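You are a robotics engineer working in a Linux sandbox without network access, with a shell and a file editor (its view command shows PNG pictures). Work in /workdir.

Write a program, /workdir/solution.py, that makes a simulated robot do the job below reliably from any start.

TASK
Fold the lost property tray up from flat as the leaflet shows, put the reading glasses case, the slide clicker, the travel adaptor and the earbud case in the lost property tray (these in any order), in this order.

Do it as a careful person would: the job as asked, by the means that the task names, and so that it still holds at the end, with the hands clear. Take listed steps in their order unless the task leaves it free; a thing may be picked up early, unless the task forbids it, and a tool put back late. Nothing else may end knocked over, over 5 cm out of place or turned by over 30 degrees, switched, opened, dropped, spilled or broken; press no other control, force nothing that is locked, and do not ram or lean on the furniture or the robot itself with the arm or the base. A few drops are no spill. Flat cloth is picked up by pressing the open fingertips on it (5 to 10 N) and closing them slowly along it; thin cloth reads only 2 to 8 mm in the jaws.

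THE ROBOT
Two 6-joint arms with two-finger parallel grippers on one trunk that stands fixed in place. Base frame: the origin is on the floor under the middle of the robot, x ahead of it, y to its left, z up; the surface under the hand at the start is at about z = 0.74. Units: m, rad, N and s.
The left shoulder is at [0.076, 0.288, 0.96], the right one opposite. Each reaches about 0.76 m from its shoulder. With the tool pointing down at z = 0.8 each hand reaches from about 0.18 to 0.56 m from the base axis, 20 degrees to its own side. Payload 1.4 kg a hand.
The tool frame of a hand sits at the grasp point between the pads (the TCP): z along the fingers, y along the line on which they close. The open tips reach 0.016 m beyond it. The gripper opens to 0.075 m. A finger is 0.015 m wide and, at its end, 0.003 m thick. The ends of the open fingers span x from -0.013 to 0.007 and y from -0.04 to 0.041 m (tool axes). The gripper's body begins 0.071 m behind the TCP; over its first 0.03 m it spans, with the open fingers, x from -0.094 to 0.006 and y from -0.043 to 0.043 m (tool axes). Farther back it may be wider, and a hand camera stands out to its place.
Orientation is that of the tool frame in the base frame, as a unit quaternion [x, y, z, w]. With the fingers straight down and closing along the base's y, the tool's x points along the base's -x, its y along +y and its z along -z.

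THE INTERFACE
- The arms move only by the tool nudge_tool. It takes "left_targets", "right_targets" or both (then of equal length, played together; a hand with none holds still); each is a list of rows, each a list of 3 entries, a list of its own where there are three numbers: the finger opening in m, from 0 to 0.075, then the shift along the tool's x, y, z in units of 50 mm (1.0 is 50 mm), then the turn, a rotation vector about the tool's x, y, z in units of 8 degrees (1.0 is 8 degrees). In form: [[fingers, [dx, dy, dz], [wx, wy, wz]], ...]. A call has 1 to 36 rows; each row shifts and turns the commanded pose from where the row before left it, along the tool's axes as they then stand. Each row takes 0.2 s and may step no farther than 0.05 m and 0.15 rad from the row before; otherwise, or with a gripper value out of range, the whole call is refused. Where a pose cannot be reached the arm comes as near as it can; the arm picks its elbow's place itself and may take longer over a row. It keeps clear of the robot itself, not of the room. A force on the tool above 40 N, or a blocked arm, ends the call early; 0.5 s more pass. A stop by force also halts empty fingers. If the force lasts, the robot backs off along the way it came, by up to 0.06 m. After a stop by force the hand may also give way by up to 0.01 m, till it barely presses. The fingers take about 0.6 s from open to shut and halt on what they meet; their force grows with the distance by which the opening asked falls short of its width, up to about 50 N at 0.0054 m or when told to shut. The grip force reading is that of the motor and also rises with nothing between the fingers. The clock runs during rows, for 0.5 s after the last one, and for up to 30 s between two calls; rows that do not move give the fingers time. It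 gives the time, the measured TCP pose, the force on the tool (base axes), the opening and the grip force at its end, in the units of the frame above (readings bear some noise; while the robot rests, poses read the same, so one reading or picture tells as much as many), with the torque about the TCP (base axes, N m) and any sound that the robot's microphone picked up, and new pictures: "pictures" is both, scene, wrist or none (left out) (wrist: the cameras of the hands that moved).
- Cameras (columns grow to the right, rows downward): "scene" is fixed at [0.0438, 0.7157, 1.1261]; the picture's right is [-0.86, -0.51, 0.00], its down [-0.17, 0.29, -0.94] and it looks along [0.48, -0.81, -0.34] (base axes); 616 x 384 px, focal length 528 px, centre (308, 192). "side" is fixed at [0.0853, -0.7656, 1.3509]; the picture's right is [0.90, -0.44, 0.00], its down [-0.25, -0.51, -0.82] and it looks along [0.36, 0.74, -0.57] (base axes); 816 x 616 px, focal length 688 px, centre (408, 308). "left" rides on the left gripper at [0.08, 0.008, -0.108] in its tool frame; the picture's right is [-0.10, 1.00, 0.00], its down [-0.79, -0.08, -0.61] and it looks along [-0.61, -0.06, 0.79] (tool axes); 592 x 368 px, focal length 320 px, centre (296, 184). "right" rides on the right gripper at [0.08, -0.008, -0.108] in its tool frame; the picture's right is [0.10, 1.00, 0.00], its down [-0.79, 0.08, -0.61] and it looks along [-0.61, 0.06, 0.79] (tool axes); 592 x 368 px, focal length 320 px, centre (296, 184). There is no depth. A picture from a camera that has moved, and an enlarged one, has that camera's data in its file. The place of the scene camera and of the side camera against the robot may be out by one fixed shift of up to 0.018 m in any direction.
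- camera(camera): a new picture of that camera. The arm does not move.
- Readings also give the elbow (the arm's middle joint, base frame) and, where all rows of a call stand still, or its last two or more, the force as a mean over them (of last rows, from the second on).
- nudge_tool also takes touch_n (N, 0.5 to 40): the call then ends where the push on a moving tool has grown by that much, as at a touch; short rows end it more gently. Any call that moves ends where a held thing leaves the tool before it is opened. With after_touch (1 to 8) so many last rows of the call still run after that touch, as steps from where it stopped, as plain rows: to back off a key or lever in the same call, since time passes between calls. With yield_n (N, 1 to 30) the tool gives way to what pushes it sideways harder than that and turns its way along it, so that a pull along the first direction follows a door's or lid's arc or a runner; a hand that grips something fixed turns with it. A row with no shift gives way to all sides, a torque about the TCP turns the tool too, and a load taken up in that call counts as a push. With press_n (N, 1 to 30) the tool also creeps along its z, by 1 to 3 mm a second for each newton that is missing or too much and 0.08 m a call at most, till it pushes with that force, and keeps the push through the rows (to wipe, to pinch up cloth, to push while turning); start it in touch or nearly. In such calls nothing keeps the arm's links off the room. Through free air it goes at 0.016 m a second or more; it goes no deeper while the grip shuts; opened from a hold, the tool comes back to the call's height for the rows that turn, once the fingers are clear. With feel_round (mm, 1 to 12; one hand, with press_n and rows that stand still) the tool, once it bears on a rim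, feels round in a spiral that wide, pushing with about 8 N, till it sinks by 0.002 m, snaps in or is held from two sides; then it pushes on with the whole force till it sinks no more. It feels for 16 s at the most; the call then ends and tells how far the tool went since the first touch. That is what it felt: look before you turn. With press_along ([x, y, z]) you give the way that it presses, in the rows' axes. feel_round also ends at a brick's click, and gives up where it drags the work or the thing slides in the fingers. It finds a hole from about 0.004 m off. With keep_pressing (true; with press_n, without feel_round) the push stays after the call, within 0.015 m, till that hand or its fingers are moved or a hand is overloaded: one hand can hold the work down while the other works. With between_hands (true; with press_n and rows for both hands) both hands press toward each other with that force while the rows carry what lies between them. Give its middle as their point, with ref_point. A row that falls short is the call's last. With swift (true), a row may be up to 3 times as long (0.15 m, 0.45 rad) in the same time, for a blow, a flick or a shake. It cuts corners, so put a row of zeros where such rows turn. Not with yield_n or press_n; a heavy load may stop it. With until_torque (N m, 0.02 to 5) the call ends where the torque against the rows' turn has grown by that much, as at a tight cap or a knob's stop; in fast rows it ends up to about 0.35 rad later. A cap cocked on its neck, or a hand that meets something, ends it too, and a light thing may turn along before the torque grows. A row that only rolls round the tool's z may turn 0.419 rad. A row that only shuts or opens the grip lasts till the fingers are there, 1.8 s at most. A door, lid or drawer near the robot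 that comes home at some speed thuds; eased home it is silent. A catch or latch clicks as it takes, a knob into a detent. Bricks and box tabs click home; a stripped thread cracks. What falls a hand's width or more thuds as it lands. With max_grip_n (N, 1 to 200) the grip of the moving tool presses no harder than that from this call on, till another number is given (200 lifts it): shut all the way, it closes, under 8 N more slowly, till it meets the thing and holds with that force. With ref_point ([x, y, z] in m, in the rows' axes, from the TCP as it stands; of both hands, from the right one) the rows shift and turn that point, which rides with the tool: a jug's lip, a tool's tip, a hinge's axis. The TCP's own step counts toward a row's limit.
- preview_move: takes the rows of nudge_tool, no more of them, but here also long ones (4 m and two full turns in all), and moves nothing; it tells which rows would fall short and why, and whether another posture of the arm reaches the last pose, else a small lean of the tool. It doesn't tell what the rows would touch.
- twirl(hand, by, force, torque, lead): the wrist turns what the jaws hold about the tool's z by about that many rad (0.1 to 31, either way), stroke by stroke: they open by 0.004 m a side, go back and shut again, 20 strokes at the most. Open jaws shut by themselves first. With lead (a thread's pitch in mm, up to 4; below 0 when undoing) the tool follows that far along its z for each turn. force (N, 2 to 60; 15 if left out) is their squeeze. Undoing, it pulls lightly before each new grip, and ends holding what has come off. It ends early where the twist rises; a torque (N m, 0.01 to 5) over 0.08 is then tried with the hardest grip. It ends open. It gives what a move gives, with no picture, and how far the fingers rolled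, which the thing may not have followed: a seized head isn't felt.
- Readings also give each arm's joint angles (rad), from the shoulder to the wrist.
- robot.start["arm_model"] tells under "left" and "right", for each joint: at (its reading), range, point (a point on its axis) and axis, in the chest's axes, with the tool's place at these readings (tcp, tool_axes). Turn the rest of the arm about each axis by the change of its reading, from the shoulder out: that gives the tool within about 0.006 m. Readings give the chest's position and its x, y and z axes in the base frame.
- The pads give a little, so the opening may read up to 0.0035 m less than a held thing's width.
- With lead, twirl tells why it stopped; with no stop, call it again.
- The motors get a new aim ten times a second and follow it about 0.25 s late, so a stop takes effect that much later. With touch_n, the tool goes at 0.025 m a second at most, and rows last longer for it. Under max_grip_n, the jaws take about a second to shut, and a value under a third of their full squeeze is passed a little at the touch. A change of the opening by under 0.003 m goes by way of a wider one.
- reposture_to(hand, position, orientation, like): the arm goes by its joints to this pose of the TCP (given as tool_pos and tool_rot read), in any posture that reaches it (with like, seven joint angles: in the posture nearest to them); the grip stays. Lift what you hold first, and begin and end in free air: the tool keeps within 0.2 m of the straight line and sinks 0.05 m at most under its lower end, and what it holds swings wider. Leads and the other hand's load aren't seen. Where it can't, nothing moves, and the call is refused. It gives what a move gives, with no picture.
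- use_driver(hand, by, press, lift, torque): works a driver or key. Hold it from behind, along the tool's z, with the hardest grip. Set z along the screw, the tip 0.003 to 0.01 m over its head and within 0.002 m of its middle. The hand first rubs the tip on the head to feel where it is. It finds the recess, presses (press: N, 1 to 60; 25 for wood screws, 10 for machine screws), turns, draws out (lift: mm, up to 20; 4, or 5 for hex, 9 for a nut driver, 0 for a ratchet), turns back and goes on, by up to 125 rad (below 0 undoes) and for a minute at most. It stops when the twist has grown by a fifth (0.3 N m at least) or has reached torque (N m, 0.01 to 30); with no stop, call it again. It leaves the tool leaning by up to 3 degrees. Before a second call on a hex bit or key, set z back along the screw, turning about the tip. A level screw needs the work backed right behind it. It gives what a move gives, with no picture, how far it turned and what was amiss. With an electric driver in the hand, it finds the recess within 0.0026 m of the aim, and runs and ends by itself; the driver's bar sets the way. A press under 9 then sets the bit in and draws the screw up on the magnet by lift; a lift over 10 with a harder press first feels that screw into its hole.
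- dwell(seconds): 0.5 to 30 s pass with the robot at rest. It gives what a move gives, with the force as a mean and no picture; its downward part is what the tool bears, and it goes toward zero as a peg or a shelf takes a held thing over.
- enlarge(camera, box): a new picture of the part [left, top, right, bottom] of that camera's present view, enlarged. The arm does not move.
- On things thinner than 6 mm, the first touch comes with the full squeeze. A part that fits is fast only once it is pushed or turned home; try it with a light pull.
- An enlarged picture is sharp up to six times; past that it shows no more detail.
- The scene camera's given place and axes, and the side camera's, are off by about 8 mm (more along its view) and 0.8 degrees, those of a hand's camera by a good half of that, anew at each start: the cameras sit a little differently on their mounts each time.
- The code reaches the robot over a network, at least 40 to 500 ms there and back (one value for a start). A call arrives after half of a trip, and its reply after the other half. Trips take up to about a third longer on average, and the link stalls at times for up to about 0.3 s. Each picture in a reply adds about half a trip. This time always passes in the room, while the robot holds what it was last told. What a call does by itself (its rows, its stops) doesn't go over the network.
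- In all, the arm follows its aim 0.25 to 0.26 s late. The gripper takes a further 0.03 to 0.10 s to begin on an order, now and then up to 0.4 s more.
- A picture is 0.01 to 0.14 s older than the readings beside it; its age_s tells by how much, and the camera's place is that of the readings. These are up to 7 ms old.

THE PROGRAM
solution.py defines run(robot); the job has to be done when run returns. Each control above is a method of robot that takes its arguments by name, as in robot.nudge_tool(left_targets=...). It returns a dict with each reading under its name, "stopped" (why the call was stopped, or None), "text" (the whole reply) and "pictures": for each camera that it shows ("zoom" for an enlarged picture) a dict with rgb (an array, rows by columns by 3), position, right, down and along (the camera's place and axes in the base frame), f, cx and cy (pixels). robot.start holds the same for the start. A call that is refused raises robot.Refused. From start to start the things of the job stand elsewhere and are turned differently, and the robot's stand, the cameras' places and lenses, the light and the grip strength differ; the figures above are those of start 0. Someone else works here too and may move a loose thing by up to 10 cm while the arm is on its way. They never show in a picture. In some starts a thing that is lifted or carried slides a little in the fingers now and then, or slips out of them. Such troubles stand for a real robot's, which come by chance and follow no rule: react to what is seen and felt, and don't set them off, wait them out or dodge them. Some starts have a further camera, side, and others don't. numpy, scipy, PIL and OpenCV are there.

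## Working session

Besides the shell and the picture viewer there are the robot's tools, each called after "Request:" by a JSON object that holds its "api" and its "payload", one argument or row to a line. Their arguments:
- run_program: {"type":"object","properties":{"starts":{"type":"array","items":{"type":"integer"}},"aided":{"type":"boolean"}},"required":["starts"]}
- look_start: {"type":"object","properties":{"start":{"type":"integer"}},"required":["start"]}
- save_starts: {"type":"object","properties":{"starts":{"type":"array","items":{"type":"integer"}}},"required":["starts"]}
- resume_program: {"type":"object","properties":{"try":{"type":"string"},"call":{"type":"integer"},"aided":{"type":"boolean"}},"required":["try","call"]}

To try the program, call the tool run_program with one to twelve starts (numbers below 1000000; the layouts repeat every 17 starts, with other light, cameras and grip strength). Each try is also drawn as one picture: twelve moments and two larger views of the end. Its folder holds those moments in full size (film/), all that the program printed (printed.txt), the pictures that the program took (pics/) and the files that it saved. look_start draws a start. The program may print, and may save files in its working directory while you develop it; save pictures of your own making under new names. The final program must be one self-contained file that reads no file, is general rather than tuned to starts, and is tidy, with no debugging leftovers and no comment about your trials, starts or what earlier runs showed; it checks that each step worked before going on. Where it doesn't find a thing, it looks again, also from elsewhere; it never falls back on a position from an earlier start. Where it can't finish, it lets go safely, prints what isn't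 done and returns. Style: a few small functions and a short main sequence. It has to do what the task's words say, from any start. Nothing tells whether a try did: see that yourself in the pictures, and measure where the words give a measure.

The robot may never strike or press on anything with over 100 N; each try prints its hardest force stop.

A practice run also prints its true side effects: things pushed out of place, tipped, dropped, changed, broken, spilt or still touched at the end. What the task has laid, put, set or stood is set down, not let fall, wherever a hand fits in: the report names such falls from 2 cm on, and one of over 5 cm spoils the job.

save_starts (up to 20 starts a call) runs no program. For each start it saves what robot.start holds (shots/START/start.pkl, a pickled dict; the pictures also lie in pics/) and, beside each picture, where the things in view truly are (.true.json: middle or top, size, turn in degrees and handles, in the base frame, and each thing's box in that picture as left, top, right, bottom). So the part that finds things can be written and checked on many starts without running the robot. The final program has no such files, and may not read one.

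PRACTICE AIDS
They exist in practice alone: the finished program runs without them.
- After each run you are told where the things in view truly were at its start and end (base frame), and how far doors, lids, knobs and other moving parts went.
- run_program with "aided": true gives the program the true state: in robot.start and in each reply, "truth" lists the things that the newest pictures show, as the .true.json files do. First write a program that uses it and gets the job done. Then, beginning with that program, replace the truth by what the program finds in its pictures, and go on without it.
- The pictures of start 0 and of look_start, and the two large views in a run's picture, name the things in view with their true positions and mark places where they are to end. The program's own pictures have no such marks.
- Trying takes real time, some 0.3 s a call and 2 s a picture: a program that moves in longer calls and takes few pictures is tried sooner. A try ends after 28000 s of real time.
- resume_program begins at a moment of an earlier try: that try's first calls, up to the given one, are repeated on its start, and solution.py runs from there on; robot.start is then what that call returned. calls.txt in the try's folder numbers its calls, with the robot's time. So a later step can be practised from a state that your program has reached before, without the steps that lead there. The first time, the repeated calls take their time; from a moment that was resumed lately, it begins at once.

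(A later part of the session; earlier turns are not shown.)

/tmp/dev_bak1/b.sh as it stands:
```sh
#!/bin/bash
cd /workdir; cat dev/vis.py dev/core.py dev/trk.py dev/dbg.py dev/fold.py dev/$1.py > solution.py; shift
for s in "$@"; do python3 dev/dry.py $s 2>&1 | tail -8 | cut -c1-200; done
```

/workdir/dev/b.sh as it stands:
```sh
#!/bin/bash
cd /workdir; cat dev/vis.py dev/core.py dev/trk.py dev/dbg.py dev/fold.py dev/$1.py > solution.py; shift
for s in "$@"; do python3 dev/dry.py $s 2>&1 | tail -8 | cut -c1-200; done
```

```bash
cd /workdir/final; ls; cat x_end.py; cat b.sh; cat c_fold.py
```

```text
a_see.py
b.sh
b_arms.py
c_fold.py
d_items.py
dry.py
overlay.py
verbose.py
x_blk.py
x_end.py
x_lever.py
x_txt.py

def snap(flap,tag,cams=('scene',)):
    for c in cams: flap.rig.picture(c)
    log(tag,np.round(flap.tip(),0),W(flap.arm),flap.bias[:3].round(1),np.round(flap.rig.reply[flap.arm.name+'_wrist_force']),' '.join(k for k in state().split() if not k.split('=')[0].endswith('L')))
def roll_var(flap,steps,cams):
    def inner(u, z, inward=0, down=0, gap=54):
        return u + gap, z, 0, gap, inward, down, down * gap / 1000
    flap.pitch = 10
    flap.go(inner(70, 118), inner(70, 82), inner(30, 82))
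    flap.go(inner(-4, 80, 0.7, 0.7), inner(-27, 65, 0.5, 2), step=0.015); snap(flap,'a')
    for i,(s,tol,lim) in enumerate(steps):
        flap.follow(inner(*s),tolerance=tol,limit=lim); snap(flap,str(s),cams if i in(0,len(steps)-1) else ('scene',))
    flap.go(inner(-33, 3, 0, 5, 37), hold=2, step=0.01); snap(flap,'end')
    return flap.tip()[1] < 14
OLD=[((-37,49,0,4,46),.003,2),((-36,35,0,5,41),.004,3),((-34,18,0,5,38),.004,3)]
NEW=[((-37,49,0,4,60),.003,2),((-37,41,0,5,58),.003,3),((-36,35,0,5,41),.004,3),((-34,18,0,5,38),.004,3)]
def second(robot,run):
    g=resume(robot,f'/workdir/runs/{run}/fold_ears.pkl'); g.folds.update({('outer',1):90,('top',1):88,('inner',1):92})
    for a in g.arms: a.resync(); a.unsure=True; a.gap=OPEN
    g.home(); arm,other=g.arms[1],g.arms[0]
    look(g,arm,[('outer',-1)],[(0,),(8,)]); tip_onto_end(g,arm)
    holder=Holder(g,other,(0,0.045),16); flap=Flap(holder,arm,(0,-FLOOR_Y),(0,-1))
    log('buckle',buckle_end(flap),flap.hinge,flap.level); snap(flap,'buckled'); raise_end(flap); snap(flap,'raised')
    return g,flap
def run(robot):
    cams=tuple(c for c in ('scene','side','right','left') if c!='side' or os.path.exists('/workdir/runs/112_start90/pics/000_side.png'))
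    g,flap=second(robot,'112_start90')
    for steps in (OLD,NEW,NEW):
        g.recover(flap.arm); ok=roll_var(flap,steps,cams); log('roll',ok)
        if ok: log('squeeze',squeeze_end(flap)); snap(flap,'sq'); break
        flap.withdraw(); snap(flap,'off')
import os
#!/bin/bash
# b.sh [overlay pieces...]: builds solution.py
cd /workdir/final; cat a_see.py b_arms.py c_fold.py d_items.py > ../solution.py; for f in "$@"; do cat $f.py >> ../solution.py; done
# ---------------------------------------------------------------- holding and sliding the tray

class Holder:
    """One hand's shut fingertips, pressed on the tray to keep it in place."""

    def __init__(self, rig, arm, spot, force, axes=None):
        self.rig, self.arm = rig, arm
        axes = tool_axes(0, 12, -27 * arm.side) if axes is None else axes
        self.load = rig.at((*spot, 0), axes, None, push=-force * UP).load
        rig.swing(arm, rig.at((*spot, 0.1), axes, 0.002), max_grip_n=200)
        rig.go(arm, rig.at((*spot, 0.018), axes, None))
        rig.go(arm, rig.at((*spot, 0.004), axes, None, push=-3 * UP), step=0.005)
        self.press()

    def press(self):
        """Takes the push up again if a stop has ended it."""
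        if self.arm.load[2] > self.load[2] + 1:
            self.rig.go(self.arm, Way(*self.arm.true(), None, self.load))

    def leave(self):
        self.rig.go(self.arm, Way(*self.arm.true()))
        self.rig.rise(self.arm, 0.1)
        self.rig.home()


def dragging(rig, arm, spot, push=0):
    """The shut fingertips on a point of the tray, leant away from the shoulder as far as the reach asks."""
    point = rig.world(*spot)
    outward = (point - arm.pivots[1])[:2]
    lean = np.clip(200 * (norm(outward) - 0.38), 0, 35) * outward / norm(outward)
    axes = tool_axes(-15 * arm.side, lean[0], lean[1] - 8 * arm.side)
    return Way(point - axes @ TIP, axes, 0.004, np.r_[-push * UP, 0, 0, 0])


def follow(rig, ways, biases, tolerance):
    """To the ways, pushing more or less till the hands are there."""
    for _ in range(8):
        before = {arm: arm.true()[0] for arm in ways}
        rig.go_all({arm: [way._replace(load=way.load + biases[arm])] for arm, way in ways.items()}, step=0.015)
        if all([arm.lean_into(biases[arm], way.point, before[arm], tolerance, 10) for arm, way in ways.items()]):
            return


def drag(rig, target):
    """Slides the tray to a pose under the fingertips of both hands."""
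    start, x = rig.pose.copy(), np.clip(0.44 - rig.pose[0], -0.04, 0)
    spots = {arm: (x, arm.side * (0.07 if rig.folds.get(('outer', arm.side), 0) > 30 else 0.205)) for arm in rig.arms}
    rig.swing_all({arm: dragging(rig, arm, (*spot, 0.1)) for arm, spot in spots.items()}, max_grip_n=200)
    rig.go_all({arm: [dragging(rig, arm, (*spot, 0.022))] for arm, spot in spots.items()})
    rig.go_all({arm: [dragging(rig, arm, (*spot, 0.003), 9)] for arm, spot in spots.items()}, step=0.004)
    spots, biases = {arm: rig.tip(arm) for arm in rig.arms}, {arm: np.zeros(6) for arm in rig.arms}
    n = int(np.ceil(max(norm((target - start)[:2]) / 0.025, abs(target[2] - start[2]) / 8)))
    for i in range(1, n + 1):
        rig.pose = start + (target - start) * i / n
        follow(rig, {arm: dragging(rig, arm, spot, 9) for arm, spot in spots.items()}, biases,
               0.005 if i == n else 0.012)
    rig.go_all({arm: [Way(*arm.true())] for arm in rig.arms})
    rig.go_all({arm: [Way(arm.goal[0] + 0.09 * UP, arm.goal[1])] for arm in rig.arms})
    rig.home()


def work_pose(rig, x):
    return np.array([x, np.clip(rig.pose[1], -0.04, 0.04), 0])


def centre(rig, arm, x, slack):
    """Brings the tray square before the robot, x ahead of it."""
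    for _ in range(4):
        target = work_pose(rig, x)
        if (np.abs(target - rig.pose) < [slack, 0.02, 5]).all():
            return
        rig.home(arm)
        drag(rig, target)
        observe(rig, [overview(rig, arm)])
    if abs(x - rig.pose[0]) > slack + 0.01:
        raise Failed('the tray does not slide into place')


class Flap:
    """One hand at a crease while the other holds the tray down.

    A stance is (u, z, lean, gap, inward, down, moment): the outer fingertip u mm outside the crease and z mm
    up, the fingers leant inward and gap mm apart, pushing with so many N and N m.
    """

    def __init__(self, holder, arm, hinge, out, pitch=0):
        self.holder, self.rig, self.arm, self.pitch = holder, holder.rig, arm, pitch
        self.hinge, self.out = np.array([*hinge, 0.0]), np.array([*out, 0.0])
        self.yaw, self.edge = (-90 * arm.side, 0.005) if out[0] else (0, 0)
        self.outer = np.sign(tool_axes(self.yaw)[:, 1] @ self.out)
        self.bias, self.level = np.zeros(6), 1.5

    def way(self, u, z, lean, gap, inward=0, down=0, moment=0):
        way = self.rig.at(self.hinge + (u * self.out + (z + self.level) * UP) / 1000,
                          tool_axes(self.yaw, *-lean * self.out[:2]) @ rot_y(-self.pitch), gap / 1000,
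                          TIP + [self.edge, self.outer * gap / 2000, 0],
                          -inward * self.out - down * UP, moment * np.cross(self.out, UP))
        return way._replace(load=way.load + self.bias)

    def tip(self):
        tip = 1000 * (self.rig.tip(self.arm, TIP + [self.edge, self.outer * self.arm.width / 2, 0]) - self.hinge)
        return tip @ self.out, tip[2] - self.level

    def go(self, *stances, **options):
        self.holder.press()
        return self.rig.go(self.arm, *[self.way(*stance) for stance in stances], **options)

    def follow(self, *stances, tolerance=0.004, tries=2, limit=4):
        """Through the stances, pushing more or less till the hand is at each."""
        for stance in stances:
            for _ in range(tries):
                before = self.arm.true()[0]
                self.go(stance, step=0.015)
                if self.arm.lean_into(self.bias, self.way(*stance).point, before, tolerance, limit):
                    break

    def catch_edge(self, u, margin, push, lean, gap):
        """Feels for the table outside a flat edge u mm out, and slides in against it; False if it is missed."""
        outside = u + margin
        self.rig.swing(self.arm, self.way(outside + 2, 60, lean, gap), max_grip_n=200)
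        self.go((outside + 1, 12, lean, gap))
        self.go((outside, 0, lean, gap, 0, 3), (outside, 0, lean, gap, 0, 9), step=0.004)
        if abs(self.tip()[1]) > 14:
            return False
        self.level += self.tip()[1]
        pushes = zip(push + np.array([0, 0, 1, 1, 1, 0]), (8, 8, 7, 5, 5, 3))
        self.go(*[(u, 0, lean, gap, inward, down) for inward, down in pushes], step=0.01, hold=1)
        return self.tip()[0] > u - 15

    def withdraw(self, least_u=0):
        self.bias[:] = 0
        (u, z), gap = self.tip(), 1000 * max(self.arm.gap, self.arm.width + 0.006)
        self.go((u, z + 20, 0, min(gap, 75)), (max(u, least_u), max(z + 50, 125), 0, min(gap, 75)), max_grip_n=200)


def arc(radius, angle, lean, gap, along, across):
    """The stance on a circle round the crease, pushing toward the crease and along the circle."""
    return (radius * cos(angle), radius * sin(angle), lean, gap,
            along * cos(angle) + across * sin(angle), along * sin(angle) - across * cos(angle))


# ---------------------------------------------------------------- the long walls

def lever(rig, a):
    """Lifts the blank by one long wall's edge while the other wall is held flat, which starts both creases."""
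    arm, rest = rig.arm_at(a * rig.pose[1]), rig.folds.get(('wall', a), 0)
    other, radius = rig.other(arm), 1000 * (2 * FLOOR_X + WALL * cos(rest))
    holder = Holder(rig, other, (-0.094 * a, 0.02 * other.side), 17,
                    tool_axes(-90 * other.side, 3 * a) @ rot_y(-22 if a > 0 else -32))
    flap = Flap(holder, arm, (-FLOOR_X * a, 0.03 * arm.side), (a, 0), 28 if a > 0 else 20)

    def lifted(angle, along, across):
        return arc(radius - 1 - angle / 10, angle, 4, 65, along, across)

    if rest < 5:
        held, top = flap.catch_edge(radius, 10, 5.5, 4, 65), 42
    else:
        rig.swing(arm, flap.way(radius + 14, 60, 4, 65))
        flap.go((radius + 14, 18, 4, 65))
        flap.go((radius + 12, 2, 4, 65, 0, 3), step=0.005)
        held, top = flap.go((radius, 2, 4, 65, 4.5, 3), hold=2), 50
    for angles, hold in (((5, 10, 16), 0), ((24, 31), 0), ((37, top), 4)):
        stances = [lifted(k, min(4.5 + k / 7, 7.7), 0.5 + 0.03 * k) for k in angles]
        held = held and flap.go(*stances, step=0.014, hold=hold) and np.hypot(*flap.tip()) > radius - 32
    angle = np.degrees(np.arctan2(*flap.tip()[::-1]))
    if angle > 26:
        flap.go(*[lifted(k, 2, 0) for k in (44, 34, 26) if k < angle], arc(radius + 22, 20, 4, 65, 0, 0))
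    else:
        flap.withdraw(170)
    holder.leave()


def lever_x(rig):
    return max(0.4, rig.bounds[0] + 0.121)


def start_wall(rig, arm, a, enough):
    """Levers a long wall up till its edge can be gripped."""
    for attempt in range(6):
        centre(rig, arm, lever_x(rig), 0.009)
        lever(rig, -a)
        near, far = rig.folds.get(NEAR, 0), rig.folds.get(FAR, 0)
        look(rig, arm, (NEAR, FAR), [(near, far), (near, 16) if a > 0 else (14, far)])
        if rig.folds['wall', a] > enough - attempt:
            return
    raise Failed('a long wall does not lift')


class WallGrip:
    """One hand across a long wall, with the inner fingertip in the crease and the outer one at the edge."""

    def __init__(self, rig, arm, a):
        self.rig, self.arm, self.a = rig, arm, a
        self.hinge, self.out = np.array([a * FLOOR_X, 0.095 * arm.side, 0]), np.array([a, 0.0, 0.0])
        self.yaw, self.pitch = -90 * arm.side, rot_y(-15 if a > 0 else -25)
        self.inner = -np.sign(tool_axes(self.yaw)[:, 1] @ self.out)
        self.anchor()

    def finger(self, gap):
        return TIP + [0.005, self.inner * gap / 2, 0]

    def way(self, inset, z, roll, gap, down=0, moment=0):
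        return self.rig.at(self.hinge - inset * self.out + z * UP, tool_axes(self.yaw, roll * self.a) @ self.pitch,
                           gap, self.finger(gap), -down * UP, moment * np.cross(self.out, UP))

    def roll(self):
        return np.degrees(np.arcsin((self.arm.true()[1] @ self.pitch.T)[:, 2] @ rot_z(self.rig.pose[2]) @ self.out))

    def anchor(self):
        point, self.axes = self.arm.true()
        self.pivot = point + self.axes @ self.finger(self.arm.width)

    def lean(self, roll, gap, down, at=0, inward=0, width=None, axes=None):
        """Rolled about the inner fingertip where it now stands, pressing on a point `at` outside it."""
        out = rot_z(self.rig.pose[2]) @ self.out
        axes = rot(np.cross(out, UP) * np.radians(roll)) @ (self.axes if axes is None else axes)
        finger, force = axes @ self.finger(self.arm.width if width is None else width), -inward * out - down * UP
        return Way(self.pivot - finger, axes, gap, np.r_[force, np.cross(finger + at * out, force)])

    def go(self, *ways, **options):
        done = self.rig.go(self.arm, *ways, **options)
        self.anchor()
        return done


def wall_angle(grip):
    """Looks at the wall from afar and, unless it stands up already, from where the hand will come down."""
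    rig, arm, wall = grip.rig, grip.arm, ('wall', grip.a)
    wide = overview(rig, arm, grip.hinge[0] / 2)
    observe(rig, [wide], [wall], [(15,), (30,), (50,), (75,)])
    close = grip.way(0.016, 0.03 + WALL * sin(max(rig.folds[wall], 0)), 0, OPEN)
    if rig.folds[wall] <= 73 and arm.solve(close) is not None:
        rig.swing(arm, grip.way(0.03, 0.08, 6, OPEN))
        observe(rig, [wide, rig.photo(arm, close)], [wall], [(rig.folds[wall],)], 0.12)
    return rig.folds[wall]


def seize_wall(grip, angle):
    """Sets one fingertip into the crease and shuts the other pad on the wall's free edge."""
    rig, arm, stops = grip.rig, grip.arm, grip.rig.stops
    span, z = WALL * cos(angle) + 0.001, 0.018 + WALL * sin(max(angle, 0))
    gap = min(OPEN, span + 0.018)
    rig.swing(arm, grip.way(0.008, z + 0.05, 5, gap), max_grip_n=200)
    grip.go(grip.way(0.008, z, 0, gap), hold=1)
    rig.settle(arm)
    grip.go(grip.way(0.008, 0.008, 0, gap))
    grip.go(grip.way(0.008, 0.004, 0, gap, 8), step=0.01)
    grip.go(grip.lean(0, gap, 19, 0.003))
    if rig.stops > stops:
        return False
    gaps = np.linspace(gap, span - 0.0048, int((gap - span + 0.0048) / 0.0033) + 1)[1:]
    grip.go(*[grip.lean(0, k, 19, 0.003, width=k) for k in gaps], hold=2, max_grip_n=10)
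    grip.go(grip.lean(0, 0, 19), hold=2, max_grip_n=11)
    return rig.stops == stops and (angle > 20 or arm.width > span - 0.007)


def roll_wall(grip, top, narrowest):
    """Rolls the hand about its inner fingertip, which carries the wall's edge up."""
    upright = grip.axes
    for start in range(0, top, 15):
        rolls = np.unique(np.minimum(start + np.arange(2.5, 16, 2.5), top))
        ways = [grip.lean(k, 0, 19 - min(k / 4, 9), -0.005 - 0.0002 * k, 1, axes=upright) for k in rolls]
        squeeze = min(10 + rolls[-1] / 5, 15 + rolls[-1] / 100)
        if not grip.go(*ways, turn=0.08, hold=1, max_grip_n=squeeze) or grip.arm.width < narrowest:
            return


def release_wall(grip):
    roll = max(grip.roll(), 0)
    grip.go(grip.lean(-0.3 * roll, OPEN, min(12, -grip.arm.load[2]), width=0.07), turn=0.13, hold=1, max_grip_n=200)
    grip.go(grip.lean(-0.4 * roll, OPEN, 3))
    grip.rig.rise(grip.arm, 0.06, OPEN)


def pinch_wall(grip):
    """Shuts the fingers till the wall lies flat between them."""
    for _ in range(5):
        if 0.007 < grip.arm.width < 0.045:
            grip.go(grip.lean(0, 0, 12, -0.005, width=grip.arm.width - 0.006), hold=2, max_grip_n=26)
    return 0.001 < grip.arm.width < 0.01


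def overfold_wall(grip, top):
    """Folds the pinched wall far past upright and holds it there, since the card springs back."""
    upright, roll = grip.way(0, 0, 0, 0).axes, grip.roll()
    while 20 < top and roll < top:
        roll = min(roll + 16, top)
        if not grip.go(grip.lean(roll, 0, 12, -0.042 - 0.00035 * roll, axes=upright), turn=0.07, max_grip_n=200):
            top, roll = roll - 8, roll - 16
    grip.rig.robot.dwell(seconds=15 if grip.a > 0 else 30)
    grip.go(grip.lean(10, 0, 8, -0.02, axes=upright), grip.lean(-10, 0, 4, axes=upright))
    grip.go(grip.way(0.02, 0.012, -5, 0.05), hold=2, max_grip_n=200)
    grip.rig.rise(grip.arm, 0.06)


def raise_wall(rig, arm, a):
    grip, x = WallGrip(rig, arm, a), 0.39 if a > 0 else max(0.41, rig.bounds[0] + 0.118)
    for _ in range(10):
        centre(rig, arm, x, 0.013)
        angle = wall_angle(grip)
        if angle > 73:
            return
        top = next((k for k in range(62 if a > 0 else 48, 30, -2)
                    if arm.solve(grip.way(0, 0.003, k, 0, 14, 0.7)) is not None), 30)
        held = seize_wall(grip, angle)
        if held:
            roll_wall(grip, top, 0.044 if angle < 17 else 0.02)
        if held and angle > 27 and pinch_wall(grip):
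            overfold_wall(grip, top)
        else:
            release_wall(grip)
    raise Failed('a long wall does not stay up')


def raise_long_walls(rig):
    arm = rig.arm_at(rig.pose[1])
    start_wall(rig, arm, -1, 8.5)
    start_wall(rig, arm, 1, 10)
    raise_wall(rig, arm, 1)
    raise_wall(rig, arm, -1)
    rig.home(arm)


# ---------------------------------------------------------------- the ears

def end_x(rig):
    return max(0.405, rig.bounds[0] + 0.1)


def fold_ear(rig, arm, ear):
    """Pinches an ear and swings it in, well past square; False if the fingers did not get it."""
    a, side, start, wall = ear[1], arm.side, rig.folds.get(ear, 0), max(rig.folds['wall', ear[1]], 50)
    splay, last = 0.038 * cos(wall) / sin(wall), start + 8

    def way(angle, gap, z=0.03, out=0):
        return rig.at((a * (FLOOR_X + out - 0.055 * sin(angle)), side * (0.12 + 0.055 * cos(angle)), z),
                      tool_axes(side * np.clip(a * (angle - 90), -100, 78)), gap)

    rig.swing(arm, way(start, 0.05, 0.12, splay))
    done = (rig.go(arm, way(start, 0.05, out=splay), hold=1) and rig.go(arm, way(last, 0, out=splay / 2), hold=4)
            and 0.001 < arm.width < 0.007)
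    if done:
        done = rig.go(arm, *[way(angle, 0) for angle in np.linspace(last, 152, 9)[1:]], turn=0.13)
        rig.go(arm, *[way(angle, 0) for angle in (130, 110, 88)], turn=0.13)
        last, rig.folds[ear] = 88, 75
    rig.go(arm, way(last, 0.03, out=splay / 2), hold=1)
    rig.go(arm, way(last, 0.03, 0.11))
    return done


def fold_ear_pair(rig, arm):
    ears, other = [('ear', a, arm.side) for a in (-1, 1)], rig.other(arm)
    for angles in ((0,), (0, 40, 75), (75,), (0,), (0, 40, 75)):
        look(rig, arm, ears, [(angle,) * len(ears) for angle in angles])
        centre(rig, arm, end_x(rig), 0.025)
        stops, holder = rig.stops, Holder(rig, other, (0, 0.045 * other.side), 13)
        while ears and rig.stops == stops and fold_ear(rig, arm, ears[0]):
            ears.pop(0)
        holder.leave()
        if not ears:
            return
    raise Failed('an ear does not fold in')


def fold_ears(rig):
    for arm in rig.arms:
        fold_ear_pair(rig, arm)


# ---------------------------------------------------------------- the end walls

def tip_onto_end(rig, arm):
    """Tips the tray by its near wall onto the end flap, so that the flap's edge stays a little off the table."""
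    def way(z, gap):
        return rig.at((-0.079, arm.side * (0.083 + z / 7), z), tool_axes(-90 * arm.side) @ rot_y(-8), gap)

    rig.swing(arm, way(0.09, 0.045), max_grip_n=200)
    if rig.go(arm, way(0.018, 0.045), hold=1) and rig.go(arm, way(0.018, 0), hold=4) and 0.001 < arm.width < 0.007:
        (point, axes), pivot = arm.true(), rig.world(0, arm.side * FLOOR_Y, 0)
        hinge = rot_z(rig.pose[2]) @ [-arm.side, 0, 0]
        for angles, hold in (((0, 8, 16, 22), 2), ((12, 6, 3, 1, 0), 1)):
            rig.go(arm, *[Way(pivot + rot(hinge * np.radians(k)) @ (point - pivot), rot(hinge * np.radians(k)) @ axes,
                              0, min(k, 15) * np.r_[-0.55 * UP, 0.035 * hinge]) for k in angles], turn=0.06, hold=hold)
    rig.go(arm, Way(*arm.true(), 0.03), hold=2)
    rig.rise(arm, 0.08)
    rig.folds['outer', arm.side] = 4


def buckle_end(flap):
    """Lifts the end by its edge and folds it back at the wall's top; False if the edge gets away."""
    if not flap.catch_edge(109.7, 16.3, 6, 10, 60):
        return False
    flap.hinge += flap.out * (flap.tip()[0] - 114.5) / 1000
    for stances, least in (((arc(113, 9, 10, 60, 6.5, 1), arc(112, 16, 10, 60, 6.5, 0.5)), 100),
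                           ((arc(108, 22, 10, 60, 6.5, 0), arc(101, 27, 8, 60, 6.5, -0.5)), 86)):
        if not flap.go(*stances, step=0.01) or np.hypot(*flap.tip()) < least:
            return False
    flap.go((66, 50, 4, 60, 3, 2), step=0.01)
    flap.go((48, 52, 6, 60, 3, 3), step=0.01)
    flap.go((35, 43, 10, 60, 2, 4), step=0.01, hold=3)
    flap.go((50, 56, 8, 60), (66, 58, 8, 60), (100, 52, 25, 50), (94, 20, 42, 36))
    return True


def raise_end(flap):
    """Wedges a fingertip under the end wall and stands it up against the ears."""
    flap.go((72, 3, 42, 36), (69, 0, 42, 36, 0, 6), step=0.01)
    flap.go((57, 0, 42, 36, 5, 4), (57, 0, 42, 36, 6, 2), step=0.01, hold=1)
    flap.go(arc(58, 10, 42, 36, 6, 2), arc(57, 22, 42, 44, 5, 3), step=0.01)
    flap.go(arc(55, 34, 40, 54, 3, 3), arc(53, 48, 34, 60, 0, 3), step=0.012)
    flap.follow(arc(52, 68, 22, 60, 0, 2.5), (6, 50, 6, 62, 2.5), tolerance=0.003, limit=1.5)
    flap.bias[:] = 0
    flap.go((30, 62, 4, 62), (62, 75, 4, 70), (70, 122, 4, 70))


def roll_inner_wall(flap):
    """Pushes the inner wall over the ears and down with the inner finger; False if that does not reach the floor."""
    def inner(u, z, inward=0, down=0, gap=54):
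        return u + gap, z, 0, gap, inward, down, down * gap / 1000

    flap.pitch = 10
    flap.go(inner(70, 118), inner(70, 82), inner(30, 82))
    flap.go(inner(-4, 80, 0.7, 0.7), inner(-27, 65, 0.5, 2), step=0.015)
    flap.follow(inner(-37, 49, 0, 4, 46), tolerance=0.003, limit=2)
    flap.follow(inner(-36, 35, 0, 5, 41), inner(-34, 18, 0, 5, 38), limit=3)
    flap.go(inner(-33, 3, 0, 5, 37), hold=2, step=0.01)
    return flap.tip()[1] < 14


def squeeze_end(flap):
    """Shuts the fingers on the end's two walls; False if they do not lie together."""
    for _ in range(2):
        gaps = [gap for gap in (32, 27, 22) if gap < 1000 * flap.arm.width] + [18]
        if flap.go(*[(3, 3, 0, gap, 0, 3, 0.25) for gap in gaps], hold=1):
            break
    for _ in range(2):
        if flap.go((3, 3, 0, 0, 0, 3, 0.1), hold=5):
            break
    flap.bias[:] = 0
    return 0.006 < flap.arm.width < 0.012


def seat_tabs(flap, clicks):
    """Pinches the end and draws it down till both tabs have clicked, then presses its top flat."""
    rig, middle = flap.rig, flap.tip()[0] - 500 * flap.arm.width
    for z, squeeze in ((28, 24), (22, 7), (14, 14), (30, 10), (20, 19), (26, 7), (16, 10), (34, 14)):
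        if rig.clicks >= clicks + 2:
            break
        flap.go((middle + 9, 6, 0, 18), hold=2, max_grip_n=200)
        flap.follow((middle + 9, z, 0, 18))
        flap.go((middle, z, 0, 0), hold=7, max_grip_n=squeeze)
        for down in (14, 19, 23, 27):
            if rig.clicks < clicks + 2:
                flap.go((middle, z - 5, 0, 0, 0, down), hold=2, step=0.004)
        flap.go((middle, z - 5, 0, 0, 0, 3))
        flap.bias[:] = 0
        flap.go((middle + 9, z - 5, 0, 18), hold=2, max_grip_n=200)
    if rig.clicks < clicks + 2:
        return False
    flap.go((middle + 18, 12, 0, 36), hold=2)
    flap.go((middle + 18, 78, 0, 36))
    rig.recover(flap.arm)
    flap.go((middle + 18, 78, 0, 36), (middle - 1, 72, 0, 1), hold=2)
    flap.follow((middle - 1, 62, 0, 1), tolerance=0.002, tries=4)
    flap.go((middle - 1, 55, 0, 1, 0, 3), step=0.005, hold=1)
    flap.go((middle - 1, 52, 0, 1, 0, 22), step=0.005, hold=2)
    flap.go((middle - 1, 60, 0, 1))
    return True


def lock_end(flap):
    clicks = flap.rig.clicks
    for _ in range(3):
        flap.rig.recover(flap.arm)
        locked = roll_inner_wall(flap) and squeeze_end(flap) and seat_tabs(flap, clicks)
        flap.withdraw()
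        if locked:
            return
    raise Failed('the tabs of an end wall do not click')


def fold_end(rig, arm):
    creases, other = [(part, arm.side) for part in ('outer', 'top', 'inner')], rig.other(arm)
    for attempt in range(5):
        if attempt == 2:
            clear_way(rig)
        look(rig, arm, creases[:1], [(0,), (8,)])
        centre(rig, arm, end_x(rig), 0.025)
        tip_onto_end(rig, arm)
        holder = Holder(rig, other, (0, 0.045 * other.side), 16)
        flap = Flap(holder, arm, (0, FLOOR_Y * arm.side), (0, arm.side))
        if buckle_end(flap):
            raise_end(flap)
            lock_end(flap)
            rig.folds.update(zip(creases, (90, 88, 92)))
            return holder.leave()
        flap.withdraw()
        holder.leave()
    raise Failed('an end wall does not lift')


def fold_ends(rig):
    for arm in rig.arms:
        fold_end(rig, arm)
```

Request:
{"api": "resume_program", "payload": {
  "try": "112_start90",
  "call": 398,
  "aided": true
}}

```text
start 90: the program ran to its end; ended at 810 s after 63 calls; force stops 1, the hardest at 40 N; side effects: lost tray is still touched; lost tray right side is still touched; lost tray right inner is still touched; picture: runs/113_start90/film.png
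truly, at the start (base frame, m): lost property tray middle [0.52, -0.026, 0.741], turned -111.0 degrees; reading glasses case middle [0.489, 0.335, 0.756], turned -113.0 degrees; lost property tray inside top [0.524, -0.028, 0.743], turned -111.0 degrees; slide clicker middle [0.529, -0.332, 0.75], turned 32.0 degrees; travel adaptor middle [0.383, -0.288, 0.759], turned -9.0 degrees; earbud case middle [0.363, 0.217, 0.752], turned -16.0 degrees; lost property tray front wall middle [0.423, 0.01, 0.741], turned to 0.0 degrees (shut 90.0, open 0.0); lost property tray right front ear middle [0.37, -0.135, 0.741], turned to 0.0 degrees (shut 90.0, open 0.0); lost property tray left front ear middle [0.479, 0.154, 0.741], turned to 0.0 degrees (shut 90.0, open 0.0); lost property tray right outer wall middle [0.467, -0.167, 0.741], turned to 0.0 degrees (shut 90.0, open 0.0); lost property tray right wall top middle [0.457, -0.195, 0.741], turned to 0.0 degrees (shut 90.0, open 0.0); lost property tray right inner wall middle [0.447, -0.222, 0.741], turned to 0.0 degrees (shut 90.0, open 0.0); lost property tray left outer wall middle [0.573, 0.114, 0.741], turned to 0.0 degrees (shut 90.0, open 0.0); lost property tray left wall top middle [0.583, 0.142, 0.741], turned to 0.0 degrees (shut 90.0, open 0.0); lost property tray left inner wall middle [0.593, 0.17, 0.741], turned to 0.0 degrees (shut 90.0, open 0.0); lost property tray back wall middle [0.617, -0.062, 0.741], turned to 0.0 degrees (shut 90.0, open 0.0)
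truly, at the end (base frame, m): lost property tray middle [0.405, -0.029, 0.741], turned -90.0 degrees; reading glasses case middle [0.489, 0.335, 0.756], turned -113.0 degrees; lost property tray inside top [0.409, -0.029, 0.743], turned -90.0 degrees; slide clicker middle [0.392, -0.42, 0.75], turned 68.0 degrees; travel adaptor middle [0.492, -0.375, 0.759], turned -102.0 degrees; earbud case middle [0.364, 0.414, 0.752], turned 24.0 degrees; lost property tray right outer wall middle [0.404, -0.153, 0.768], turned to 89.9 degrees (shut 90.0, open 0.0); lost property tray right inner wall middle [0.404, -0.146, 0.77], turned to 106.9 degrees (shut 90.0, open 0.0); lost property tray right front ear middle [0.361, -0.149, 0.768], turned to 89.7 degrees (shut 90.0, open 0.0); lost property tray right wall top middle [0.404, -0.149, 0.796], turned to 73.3 degrees (shut 90.0, open 0.0); lost property tray left inner wall middle [0.405, 0.087, 0.769], turned to 90.2 degrees (shut 90.0, open 0.0); lost property tray left outer wall middle [0.405, 0.094, 0.768], turned to 89.4 degrees (shut 90.0, open 0.0); lost property tray left wall top middle [0.405, 0.091, 0.795], turned to 89.0 degrees (shut 90.0, open 0.0); lost property tray left front ear middle [0.362, 0.091, 0.768], turned to 89.6 degrees (shut 90.0, open 0.0); lost property tray front wall middle [0.327, -0.029, 0.768], turned to 87.4 degrees (shut 90.0, open 0.0); lost property tray back wall middle [0.483, -0.029, 0.768], turned to 87.2 degrees (shut 90.0, open 0.0)
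truly, parts that move: lost property tray front wall turns from 90 (shut) to 0 (open) degrees: 0 at the start, 0 to 137.5 on the way, 87.4 at the end; lost property tray right front ear turns from 90 (shut) to 0 (open) degrees: 0 at the start, -4 to 151.9 on the way, 89.7 at the end; lost property tray left front ear turns from 90 (shut) to 0 (open) degrees: 0 at the start, -4 to 151.4 on the way, 89.6 at the end; lost property tray right outer wall turns from 90 (shut) to 0 (open) degrees: 0 at the start, 0 to 89.9 on the way, 89.9 at the end; lost property tray right wall top turns from 90 (shut) to 0 (open) degrees: 0 at the start, -0.2 to 104.6 on the way, 73.3 at the end; lost property tray right inner wall turns from 90 (shut) to 0 (open) degrees: 0 at the start, -0.1 to 106.9 on the way, 106.9 at the end; lost property tray left outer wall turns from 90 (shut) to 0 (open) degrees: 0 at the start, -0.1 to 90.5 on the way, 89.4 at the end; lost property tray left wall top turns from 90 (shut) to 0 (open) degrees: 0 at the start, -0.2 to 108.7 on the way, 89 at the end
```

```bash
cd /workdir/runs/113_start90; cut -c1-260 log.txt | tail -50; ls pics | tail -40; cd ..; grep -n "roll_inner\|buckle\|raise_end\|squeeze" 112_start90/log.txt | cut -c1-330
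```

```text
buckle True [ 0.    -0.118  0.   ] 2.344682324789016
buckled [94. 21.] 36 [0. 0. 0.] [-8.  4.  3.] F=86 N=89 eFR=76 eNR=78 oR=7 tR=53 |-9,2,1
  STOP 368 the force on the tool passed its limit at 40   raise_end:1293<second:1806
raised [ 69. 116.] 69 [0. 0. 0.] [ 0. -0. -5.] F=85 N=85 eFR=89 eNR=89 oR=43 tR=52 |-8,4,1
a [29. 65.] 54 [0. 0. 0.] [-7. -4.  2.] F=85 N=85 eFR=87 eNR=87 iR=5 oR=73 tR=88 |-8,4,1
(-37, 49, 0, 4, 46) [ 8. 52.] 46 [ 0.8  0.5 -2. ] [-1. -0.  7.] F=85 N=87 eFR=102 eNR=102 iR=10 oR=86 tR=92 |-8,4,1
(-36, 35, 0, 5, 41) [ 6. 34.] 42 [ 0.8  0.5 -2. ] [1. 0. 5.] F=85 N=87 eFR=90 eNR=90 iR=29 oR=88 tR=99 |-8,4,1
(-34, 18, 0, 5, 38) [ 3. 11.] 38 [-0.  -0.4  3. ] [-4. -2. -1.] F=87 N=87 eFR=90 eNR=90 iR=48 oR=88 tR=98 |-8,4,1
end [4. 4.] 37 [-0.  -0.4  3. ] [-6. -2.  2.] F=87 N=87 eFR=90 eNR=90 iR=49 oR=88 tR=98 |-8,4,1
roll True
squeeze True
sq [3. 2.] 9 [0. 0. 0.] [4. 4. 0.] F=87 N=87 eFR=90 eNR=90 iR=107 oR=90 tR=73 |-8,4,1
453_right.json
453_right.png
477_scene.json
477_scene.png
488_scene.json
488_scene.png
493_scene.json
493_scene.png
496_scene.json
496_scene.png
497_side.json
497_side.png
498_right.json
498_right.png
499_left.json
499_left.png
501_scene.json
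501_scene.png
504_scene.json
504_scene.png
505_side.json
505_side.png
506_right.json
506_right.png
507_left.json
507_left.png
509_scene.json
509_scene.png
512_scene.json
512_scene.png
```

```bash
cd /workdir/runs; cat ../final/overlay.py; for s in 90 78 95 73; do echo == $s; tail -32 112_start$s/log.txt | cut -c1-220; done
```

```text
# ======== development overlay ========
import pickle, inspect, builtins, time as _time
np.set_printoptions(precision=3,suppress=True,linewidth=200)
LOG=open('log.txt','w'); TRUTH={}; CALLS=[0]; RIG=[None]
def log(*a): LOG.write(' '.join(map(str,a))+'\n'); LOG.flush()
def print(*a): log(*a); builtins.print(*a)
def where(): return '<'.join(f'{f.function}:{f.lineno}' for f in inspect.stack()[2:] if f.function not in('go','go_all','swing','swing_all','play','follow','run','<module>','run_path','w','f') and 'solution' in f.filename)[:60]
def note(r):
    for t in r.get('truth',[]): TRUTH[t['name'].replace('lost property tray','').strip() or 'tray']=t
class Count:
    def __init__(s,robot): s.robot=robot; s.start=robot.start; s.Refused=robot.Refused; note(s.start)
    def __getattr__(s,k):
        def f(**kw):
            CALLS[0]+=1; r=getattr(s.robot,k)(**kw); note(r)
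            if r.get('heard'): log('  SOUND',r['heard'],where())
            short=[r[k] for k in r if 'out of reach' in k or 'short' in k]
            if r.get('stopped') or short: log('  STOP',CALLS[0],(r['stopped'] or '').split('): ')[-1][:45],str(short)[:50] if short else '',where())
            return r
        return f
def tkey(k):
    flip=(TRUTH['tray']['yaw']-RIG[0].pose[2])%360>180; w=k.split()
    a={'back':'N','front':'F'} if not flip else {'back':'F','front':'N'}; b={'right':'L','left':'R'} if not flip else {'right':'R','left':'L'}
    if w[-1]=='ear': return 'e'+a[w[1]]+b[w[0]]
    if len(w)==2: return a[w[0]]
    return {'outer':'o','wall':'t','inner':'i'}[w[1]]+b[w[0]]
def state(only=''):
    if 'tray' not in TRUTH: return ''
    g=RIG[0]; t=TRUTH['tray']; d=g.local(np.array(t['centre']))*1000
    return ' '.join(sorted(f"{tkey(k)}={t['now']:.0f}" for k,t in TRUTH.items() if 'now' in t and abs(t['now'])>1.5 and tkey(k)[0] in (only or 'FNeoti')))+f" |{d[0]:.0f},{d[1]:.0f},{(t['yaw']-g.pose[2])%180-90:.0f}"+(f" tilt {t['tilt']}" if t['tilt'] else '')
def ckpt(name):
    g=RIG[0]; pickle.dump(({k:v for k,v in g.__dict__.items() if k not in('robot','reply','arms')},[a.__dict__ for a in g.arms],{k:v for k,v in g.robot.start.items() if k!='pictures'},CALLS[0]),open(name+'.pkl','wb'))
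    log('CKPT',name,CALLS[0],f"t={g.reply['time_s']:.0f} real={_time.time()-T0:.0f}")
def resume(robot,path):
    d,arms,st,CALLS[0]=pickle.load(open(path,'rb')); now=robot.start; robot=Count(robot); robot.start=dict(st,pictures={}); g=Rig(robot); g.__dict__.update(d); RIG[0]=g
    for a,k in zip(g.arms,arms): a.__dict__.update(k); a.read(now)
    return g
def trace(name,fmt):
    f=globals()[name]
    def w(*a,**k):
        r=f(*a,**k); m=fmt(r,*a)
        if m: log(m)
        return r
    globals()[name]=w
def off(name,s):
    t=TRUTH.get(name)
    return '' if not t else f"err({(s[0]-t['centre'][0])*1e3:.0f},{(s[1]-t['centre'][1])*1e3:.0f},{(s[2]-t['yaw']-90*(t['size'][1]>t['size'][0])+90)%180-90:.0f})"
W=lambda a:f'{a.width*1e3:.0f}'
T0=_time.time()
trace('calibrate',lambda r,g,p:f'CAL {r} {g.pose}')
trace('table_bounds',lambda r,p:f'table {np.round(r,3)}')
trace('candidates',lambda r,p,n,*a:len(r)==1 and (r[0][0]<0.45 or VERBOSE) and f' {n[:6]} {r[0][0]:.2f} {r[0][1]} {off(n,r[0][1])}')
trace('fit_tray',lambda r,*a:MISS.append(r[0]))
MISS=[]; VERBOSE=0
def _obs(r,g,*a):
    m=min(MISS); MISS.clear(); return m>0.07 and f'  miss {m:.2f} {where()[:30]}'
trace('observe',_obs)
trace('drag',lambda r,g,t:f'drag {t}')
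trace('lever',lambda r,g,a:f'lever {a} x={g.pose[0]:.3f}')
trace('look',lambda r,g,arm,free=(),*a:NEAR in free and f" look N,F {[round(g.folds[k]) for k in free]} {state('FN')}")
trace('wall_angle',lambda r,p:f"wall {p.a} {r:.0f} x={p.rig.pose[0]:.3f} {state('FN')}")
trace('seize_wall',lambda r,p,a:not r and f' seize failed {W(p.arm)}')
trace('pinch_wall',lambda r,p:not r and f' pinch failed {W(p.arm)}')
trace('fold_ear',lambda r,g,a,e:not r and f'ear failed {e}')
trace('buckle_end',lambda r,f:not r and f'buckle failed {np.round(f.tip())}')
trace('roll_inner_wall',lambda r,f:not r and f'roll failed {np.round(f.tip())}')
trace('squeeze_end',lambda r,f:not r and f'squeeze failed {W(f.arm)}')
trace('seat_tabs',lambda r,f,c:f'seat {r} {f.rig.clicks-c} call {CALLS[0]}')
trace('pick',lambda r,g,a,n:f'pick {n[:6]} {r} w{W(a)} g{a.grip} call {CALLS[0]}')
trace('set_down',lambda r,g,a,n,h,p,*e:f'down {n[:6]} {r} {p[:2]}')
trace('lower',lambda r,g,a,h,*k:(not r or VERBOSE) and f'  lower {r} {((a.true()[0]-holding(h).point)*1e3).round()}')
trace('search',lambda r,g,n,s:not r and f'search failed {n}')
trace('missing_items',lambda r,g:f'missing {r}')
def _step(label,f):
    def w(g):
        RIG[0]=g; f(g); ckpt(f.__name__)
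        if TRUTH and f.__name__ not in('survey','clear_way'): g.picture('scene'); log(state())
    return label,w
STEPS=tuple(_step(*s) for s in STEPS); _run=run
def run(robot): _run(Count(robot))
== 90
pick travel [ 0.392 -0.29   0.    82.    10.     0.   ] w44 g26.5 call 73
  lower True [ 0. -1.  1.]
  lower True [ 0. -1.  0.]
  lower True [-3.  0.  1.]
down travel True [ 0.505 -0.38 ]
 travel 0.91 [  0.504  -0.381 -10.   ] err(12,-6,2)
CKPT clear_way 85 t=182 real=269
drag [ 0.439 -0.029  0.   ]
drag [ 0.439 -0.04   0.   ]
drag [ 0.439 -0.038  0.   ]
lever 1 x=0.443
 look N,F [10, -1] N=12 |-11,5,1
lever -1 x=0.443
 look N,F [15, 15] F=18 N=16 |-11,5,1
drag [ 0.39  -0.038  0.   ]
wall 1 19 x=0.392 F=18 N=16 |-9,1,1
wall 1 42 x=0.388 F=40 N=16 |-10,0,1
wall 1 82 x=0.389 F=80 N=16 |-12,3,1
drag [ 0.436 -0.031  0.   ]
wall -1 17 x=0.435 F=80 N=16 |-8,0,0
wall -1 31 x=0.434 F=80 N=30 |-8,2,0
wall -1 83 x=0.410 F=80 N=82 |-8,4,1
CKPT raise_long_walls 291 t=536 real=663
F=80 N=82 eFL=-8 eFR=-8 |-8,4,1
CKPT fold_ears 338 t=635 real=762
F=86 N=82 eFL=77 eFR=76 eNL=77 eNR=77 |-13,5,0
  SOUND click, click seat_tabs:1339<lock_end:1360<fold_end:1379<fold_ends:1389
seat True 2 call 394
roll failed [10. 56.]
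roll failed [14. 56.]
roll failed [14. 55.]
Stopped: the tabs of an end wall do not click. Not done: fold the end walls up and lock them; put the things in the tray
== 78
  lower True [-5. -1. -1.]
down earbud True [0.38 0.38]
 earbud 1.08 [ 0.37   0.382 20.   ] err(9,3,-1)
CKPT clear_way 54 t=136 real=228
drag [ 0.4  -0.04  0.  ]
lever 1 x=0.402
 look N,F [11, -1] N=12 |-12,0,1
lever -1 x=0.401
 look N,F [15, 11] F=17 N=17 |-11,-0,2
drag [ 0.39 -0.04  0.  ]
wall 1 18 x=0.393 F=17 N=17 |-11,-3,1
  STOP 130 the arm was blocked (hand on something outsid  release_wall:1155<raise_wall:1196<raise_long_walls:1204
wall 1 44 x=0.392 F=42 N=17 |-12,-3,1
wall 1 82 x=0.394 F=81 N=16 |-13,-0,1
drag [ 0.41  -0.038  0.   ]
wall -1 17 x=0.405 F=81 N=16 |-9,-2,1
wall -1 32 x=0.405 F=81 N=31 |-10,-1,1
wall -1 83 x=0.397 F=81 N=81 |-10,2,1
CKPT raise_long_walls 215 t=457 real=576
F=81 N=81 eFL=-8 eFR=-8 |-10,2,1
CKPT fold_ears 262 t=562 real=719
F=86 N=82 eFL=77 eFR=77 eNL=78 eNR=78 |-13,0,0
  STOP 303 the held thing left the tool; the commanded p  squeeze_end:1319<lock_end:1360<fold_end:1379<fold_ends:1389
  SOUND click, click squeeze_end:1322<lock_end:1360<fold_end:1379<fold_ends:1389
seat True 2 call 316
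  miss 0.14 look:882<fold_end:1372<fold_en
drag [ 0.405 -0.04   0.   ]
  miss 0.08 centre:959<fold_end:1373<fold_
roll failed [12. 55.]
roll failed [13. 56.]
roll failed [14. 57.]
Stopped: the tabs of an end wall do not click. Not done: fold the end walls up and lock them; put the things in the tray
== 95
down earbud True [0.38 0.38]
 earbud 1.11 [ 0.367  0.376 20.   ] err(10,-2,4)
CKPT clear_way 54 t=124 real=191
drag [ 0.4  -0.04  0.  ]
lever 1 x=0.404
 look N,F [11, -1] N=12 |-11,1,1
lever -1 x=0.403
 look N,F [15, 15] F=17 N=17 |-11,1,1
drag [ 0.39 -0.04  0.  ]
wall 1 19 x=0.393 F=18 N=17 |-10,-3,1
wall 1 42 x=0.392 F=41 N=17 |-11,-2,1
wall 1 82 x=0.394 F=81 N=16 |-11,0,1
drag [ 0.41  -0.038  0.   ]
wall -1 21 x=0.408 F=81 N=16 |-9,-1,1
wall -1 32 x=0.406 F=81 N=30 |-9,-2,1
wall -1 83 x=0.385 F=81 N=82 |-10,1,1
CKPT raise_long_walls 215 t=415 real=538
F=81 N=82 eFL=-8 eFR=-8 |-10,1,1
CKPT fold_ears 262 t=512 real=663
F=86 N=83 eFL=77 eFR=76 eNL=77 eNR=78 |-12,-2,0
  STOP 300 the held thing left the tool; the commanded p  roll_inner_wall:1310<lock_end:1360<fold_end:1379<fold_ends:1
  STOP 302 the held thing left the tool; the commanded p  roll_inner_wall:1310<lock_end:1360<fold_end:1379<fold_ends:1
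  STOP 305 the held thing left the tool; the commanded p  squeeze_end:1319<lock_end:1360<fold_end:1379<fold_ends:1389
  SOUND click, click seat_tabs:1339<lock_end:1360<fold_end:1379<fold_ends:1389
seat True 2 call 326
  miss 0.08 look:882<fold_end:1372<fold_en
  STOP 362 the force on the tool passed its limit at 40   raise_end:1296<fold_end:1378<fold_ends:1389
roll failed [ 3. 57.]
roll failed [ 3. 56.]
  STOP 397 the force on the tool passed its limit at 45   roll_inner_wall:1311<lock_end:1360<fold_end:1379<fold_ends:1
roll failed [11. 57.]
Stopped: the tabs of an end wall do not click. Not done: fold the end walls up and lock them; put the things in the tray
== 73
 slide  0.72 [  0.402  -0.427 -22.   ] err(8,-6,-2)
  lower True [ 1.  1. -0.]
pick slide  [  0.402  -0.427   0.    -22.     10.      0.   ] w34 g24.6 call 506
  lower True [-1.  1.  2.]
  lower True [-2. -0.  1.]
  lower True [-6. -1. -2.]
down slide  True [ 0.461 -0.073]
 earbud 1.07 [ 0.375  0.403 20.   ] err(10,-2,0)
 earbud 0.77 [ 0.379  0.409 26.   ] err(14,4,6)
  lower True [1. 1. 1.]
pick earbud [ 0.379  0.409  0.    26.    10.     0.   ] w45 g24.6 call 523
  lower True [-1. -1.  0.]
  lower True [-1. -2.  1.]
  lower True [-4. -0. -0.]
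down earbud True [0.451 0.026]
 travel 0.87 [  0.378  -0.519 -40.   ] err(10,-6,-2)
 travel 0.74 [  0.38   -0.521 -38.   ] err(12,-8,0)
  lower True [-1.  2. -1.]
pick travel [  0.38   -0.521   0.    -38.     10.      0.   ] w44 g27.0 call 542
  lower True [0. 1. 5.]
  lower True [0. 1. 5.]
  lower True [-4. -3. -2.]
down travel True [ 0.398 -0.096]
  miss 0.08 tray_view:1620<missing_items:1
 readin 0.86 [  0.381   0.    -90.   ] err(9,-8,-2)
 slide  0.60 [  0.462  -0.087 -90.   ] err(10,-12,-3)
 earbud 0.84 [  0.45    0.024 -90.   ] err(13,-9,-3)
 travel 0.66 [  0.396  -0.126 -90.   ] err(9,-24,-3)
missing []
CKPT fill_tray 554 t=1001 real=1041
F=86 N=86 eFL=90 eFR=90 eNL=90 eNR=90 iL=92 iR=85 oL=89 oR=90 tL=88 tR=94 |-9,2,0
The tray is folded and the four things are in it.
```

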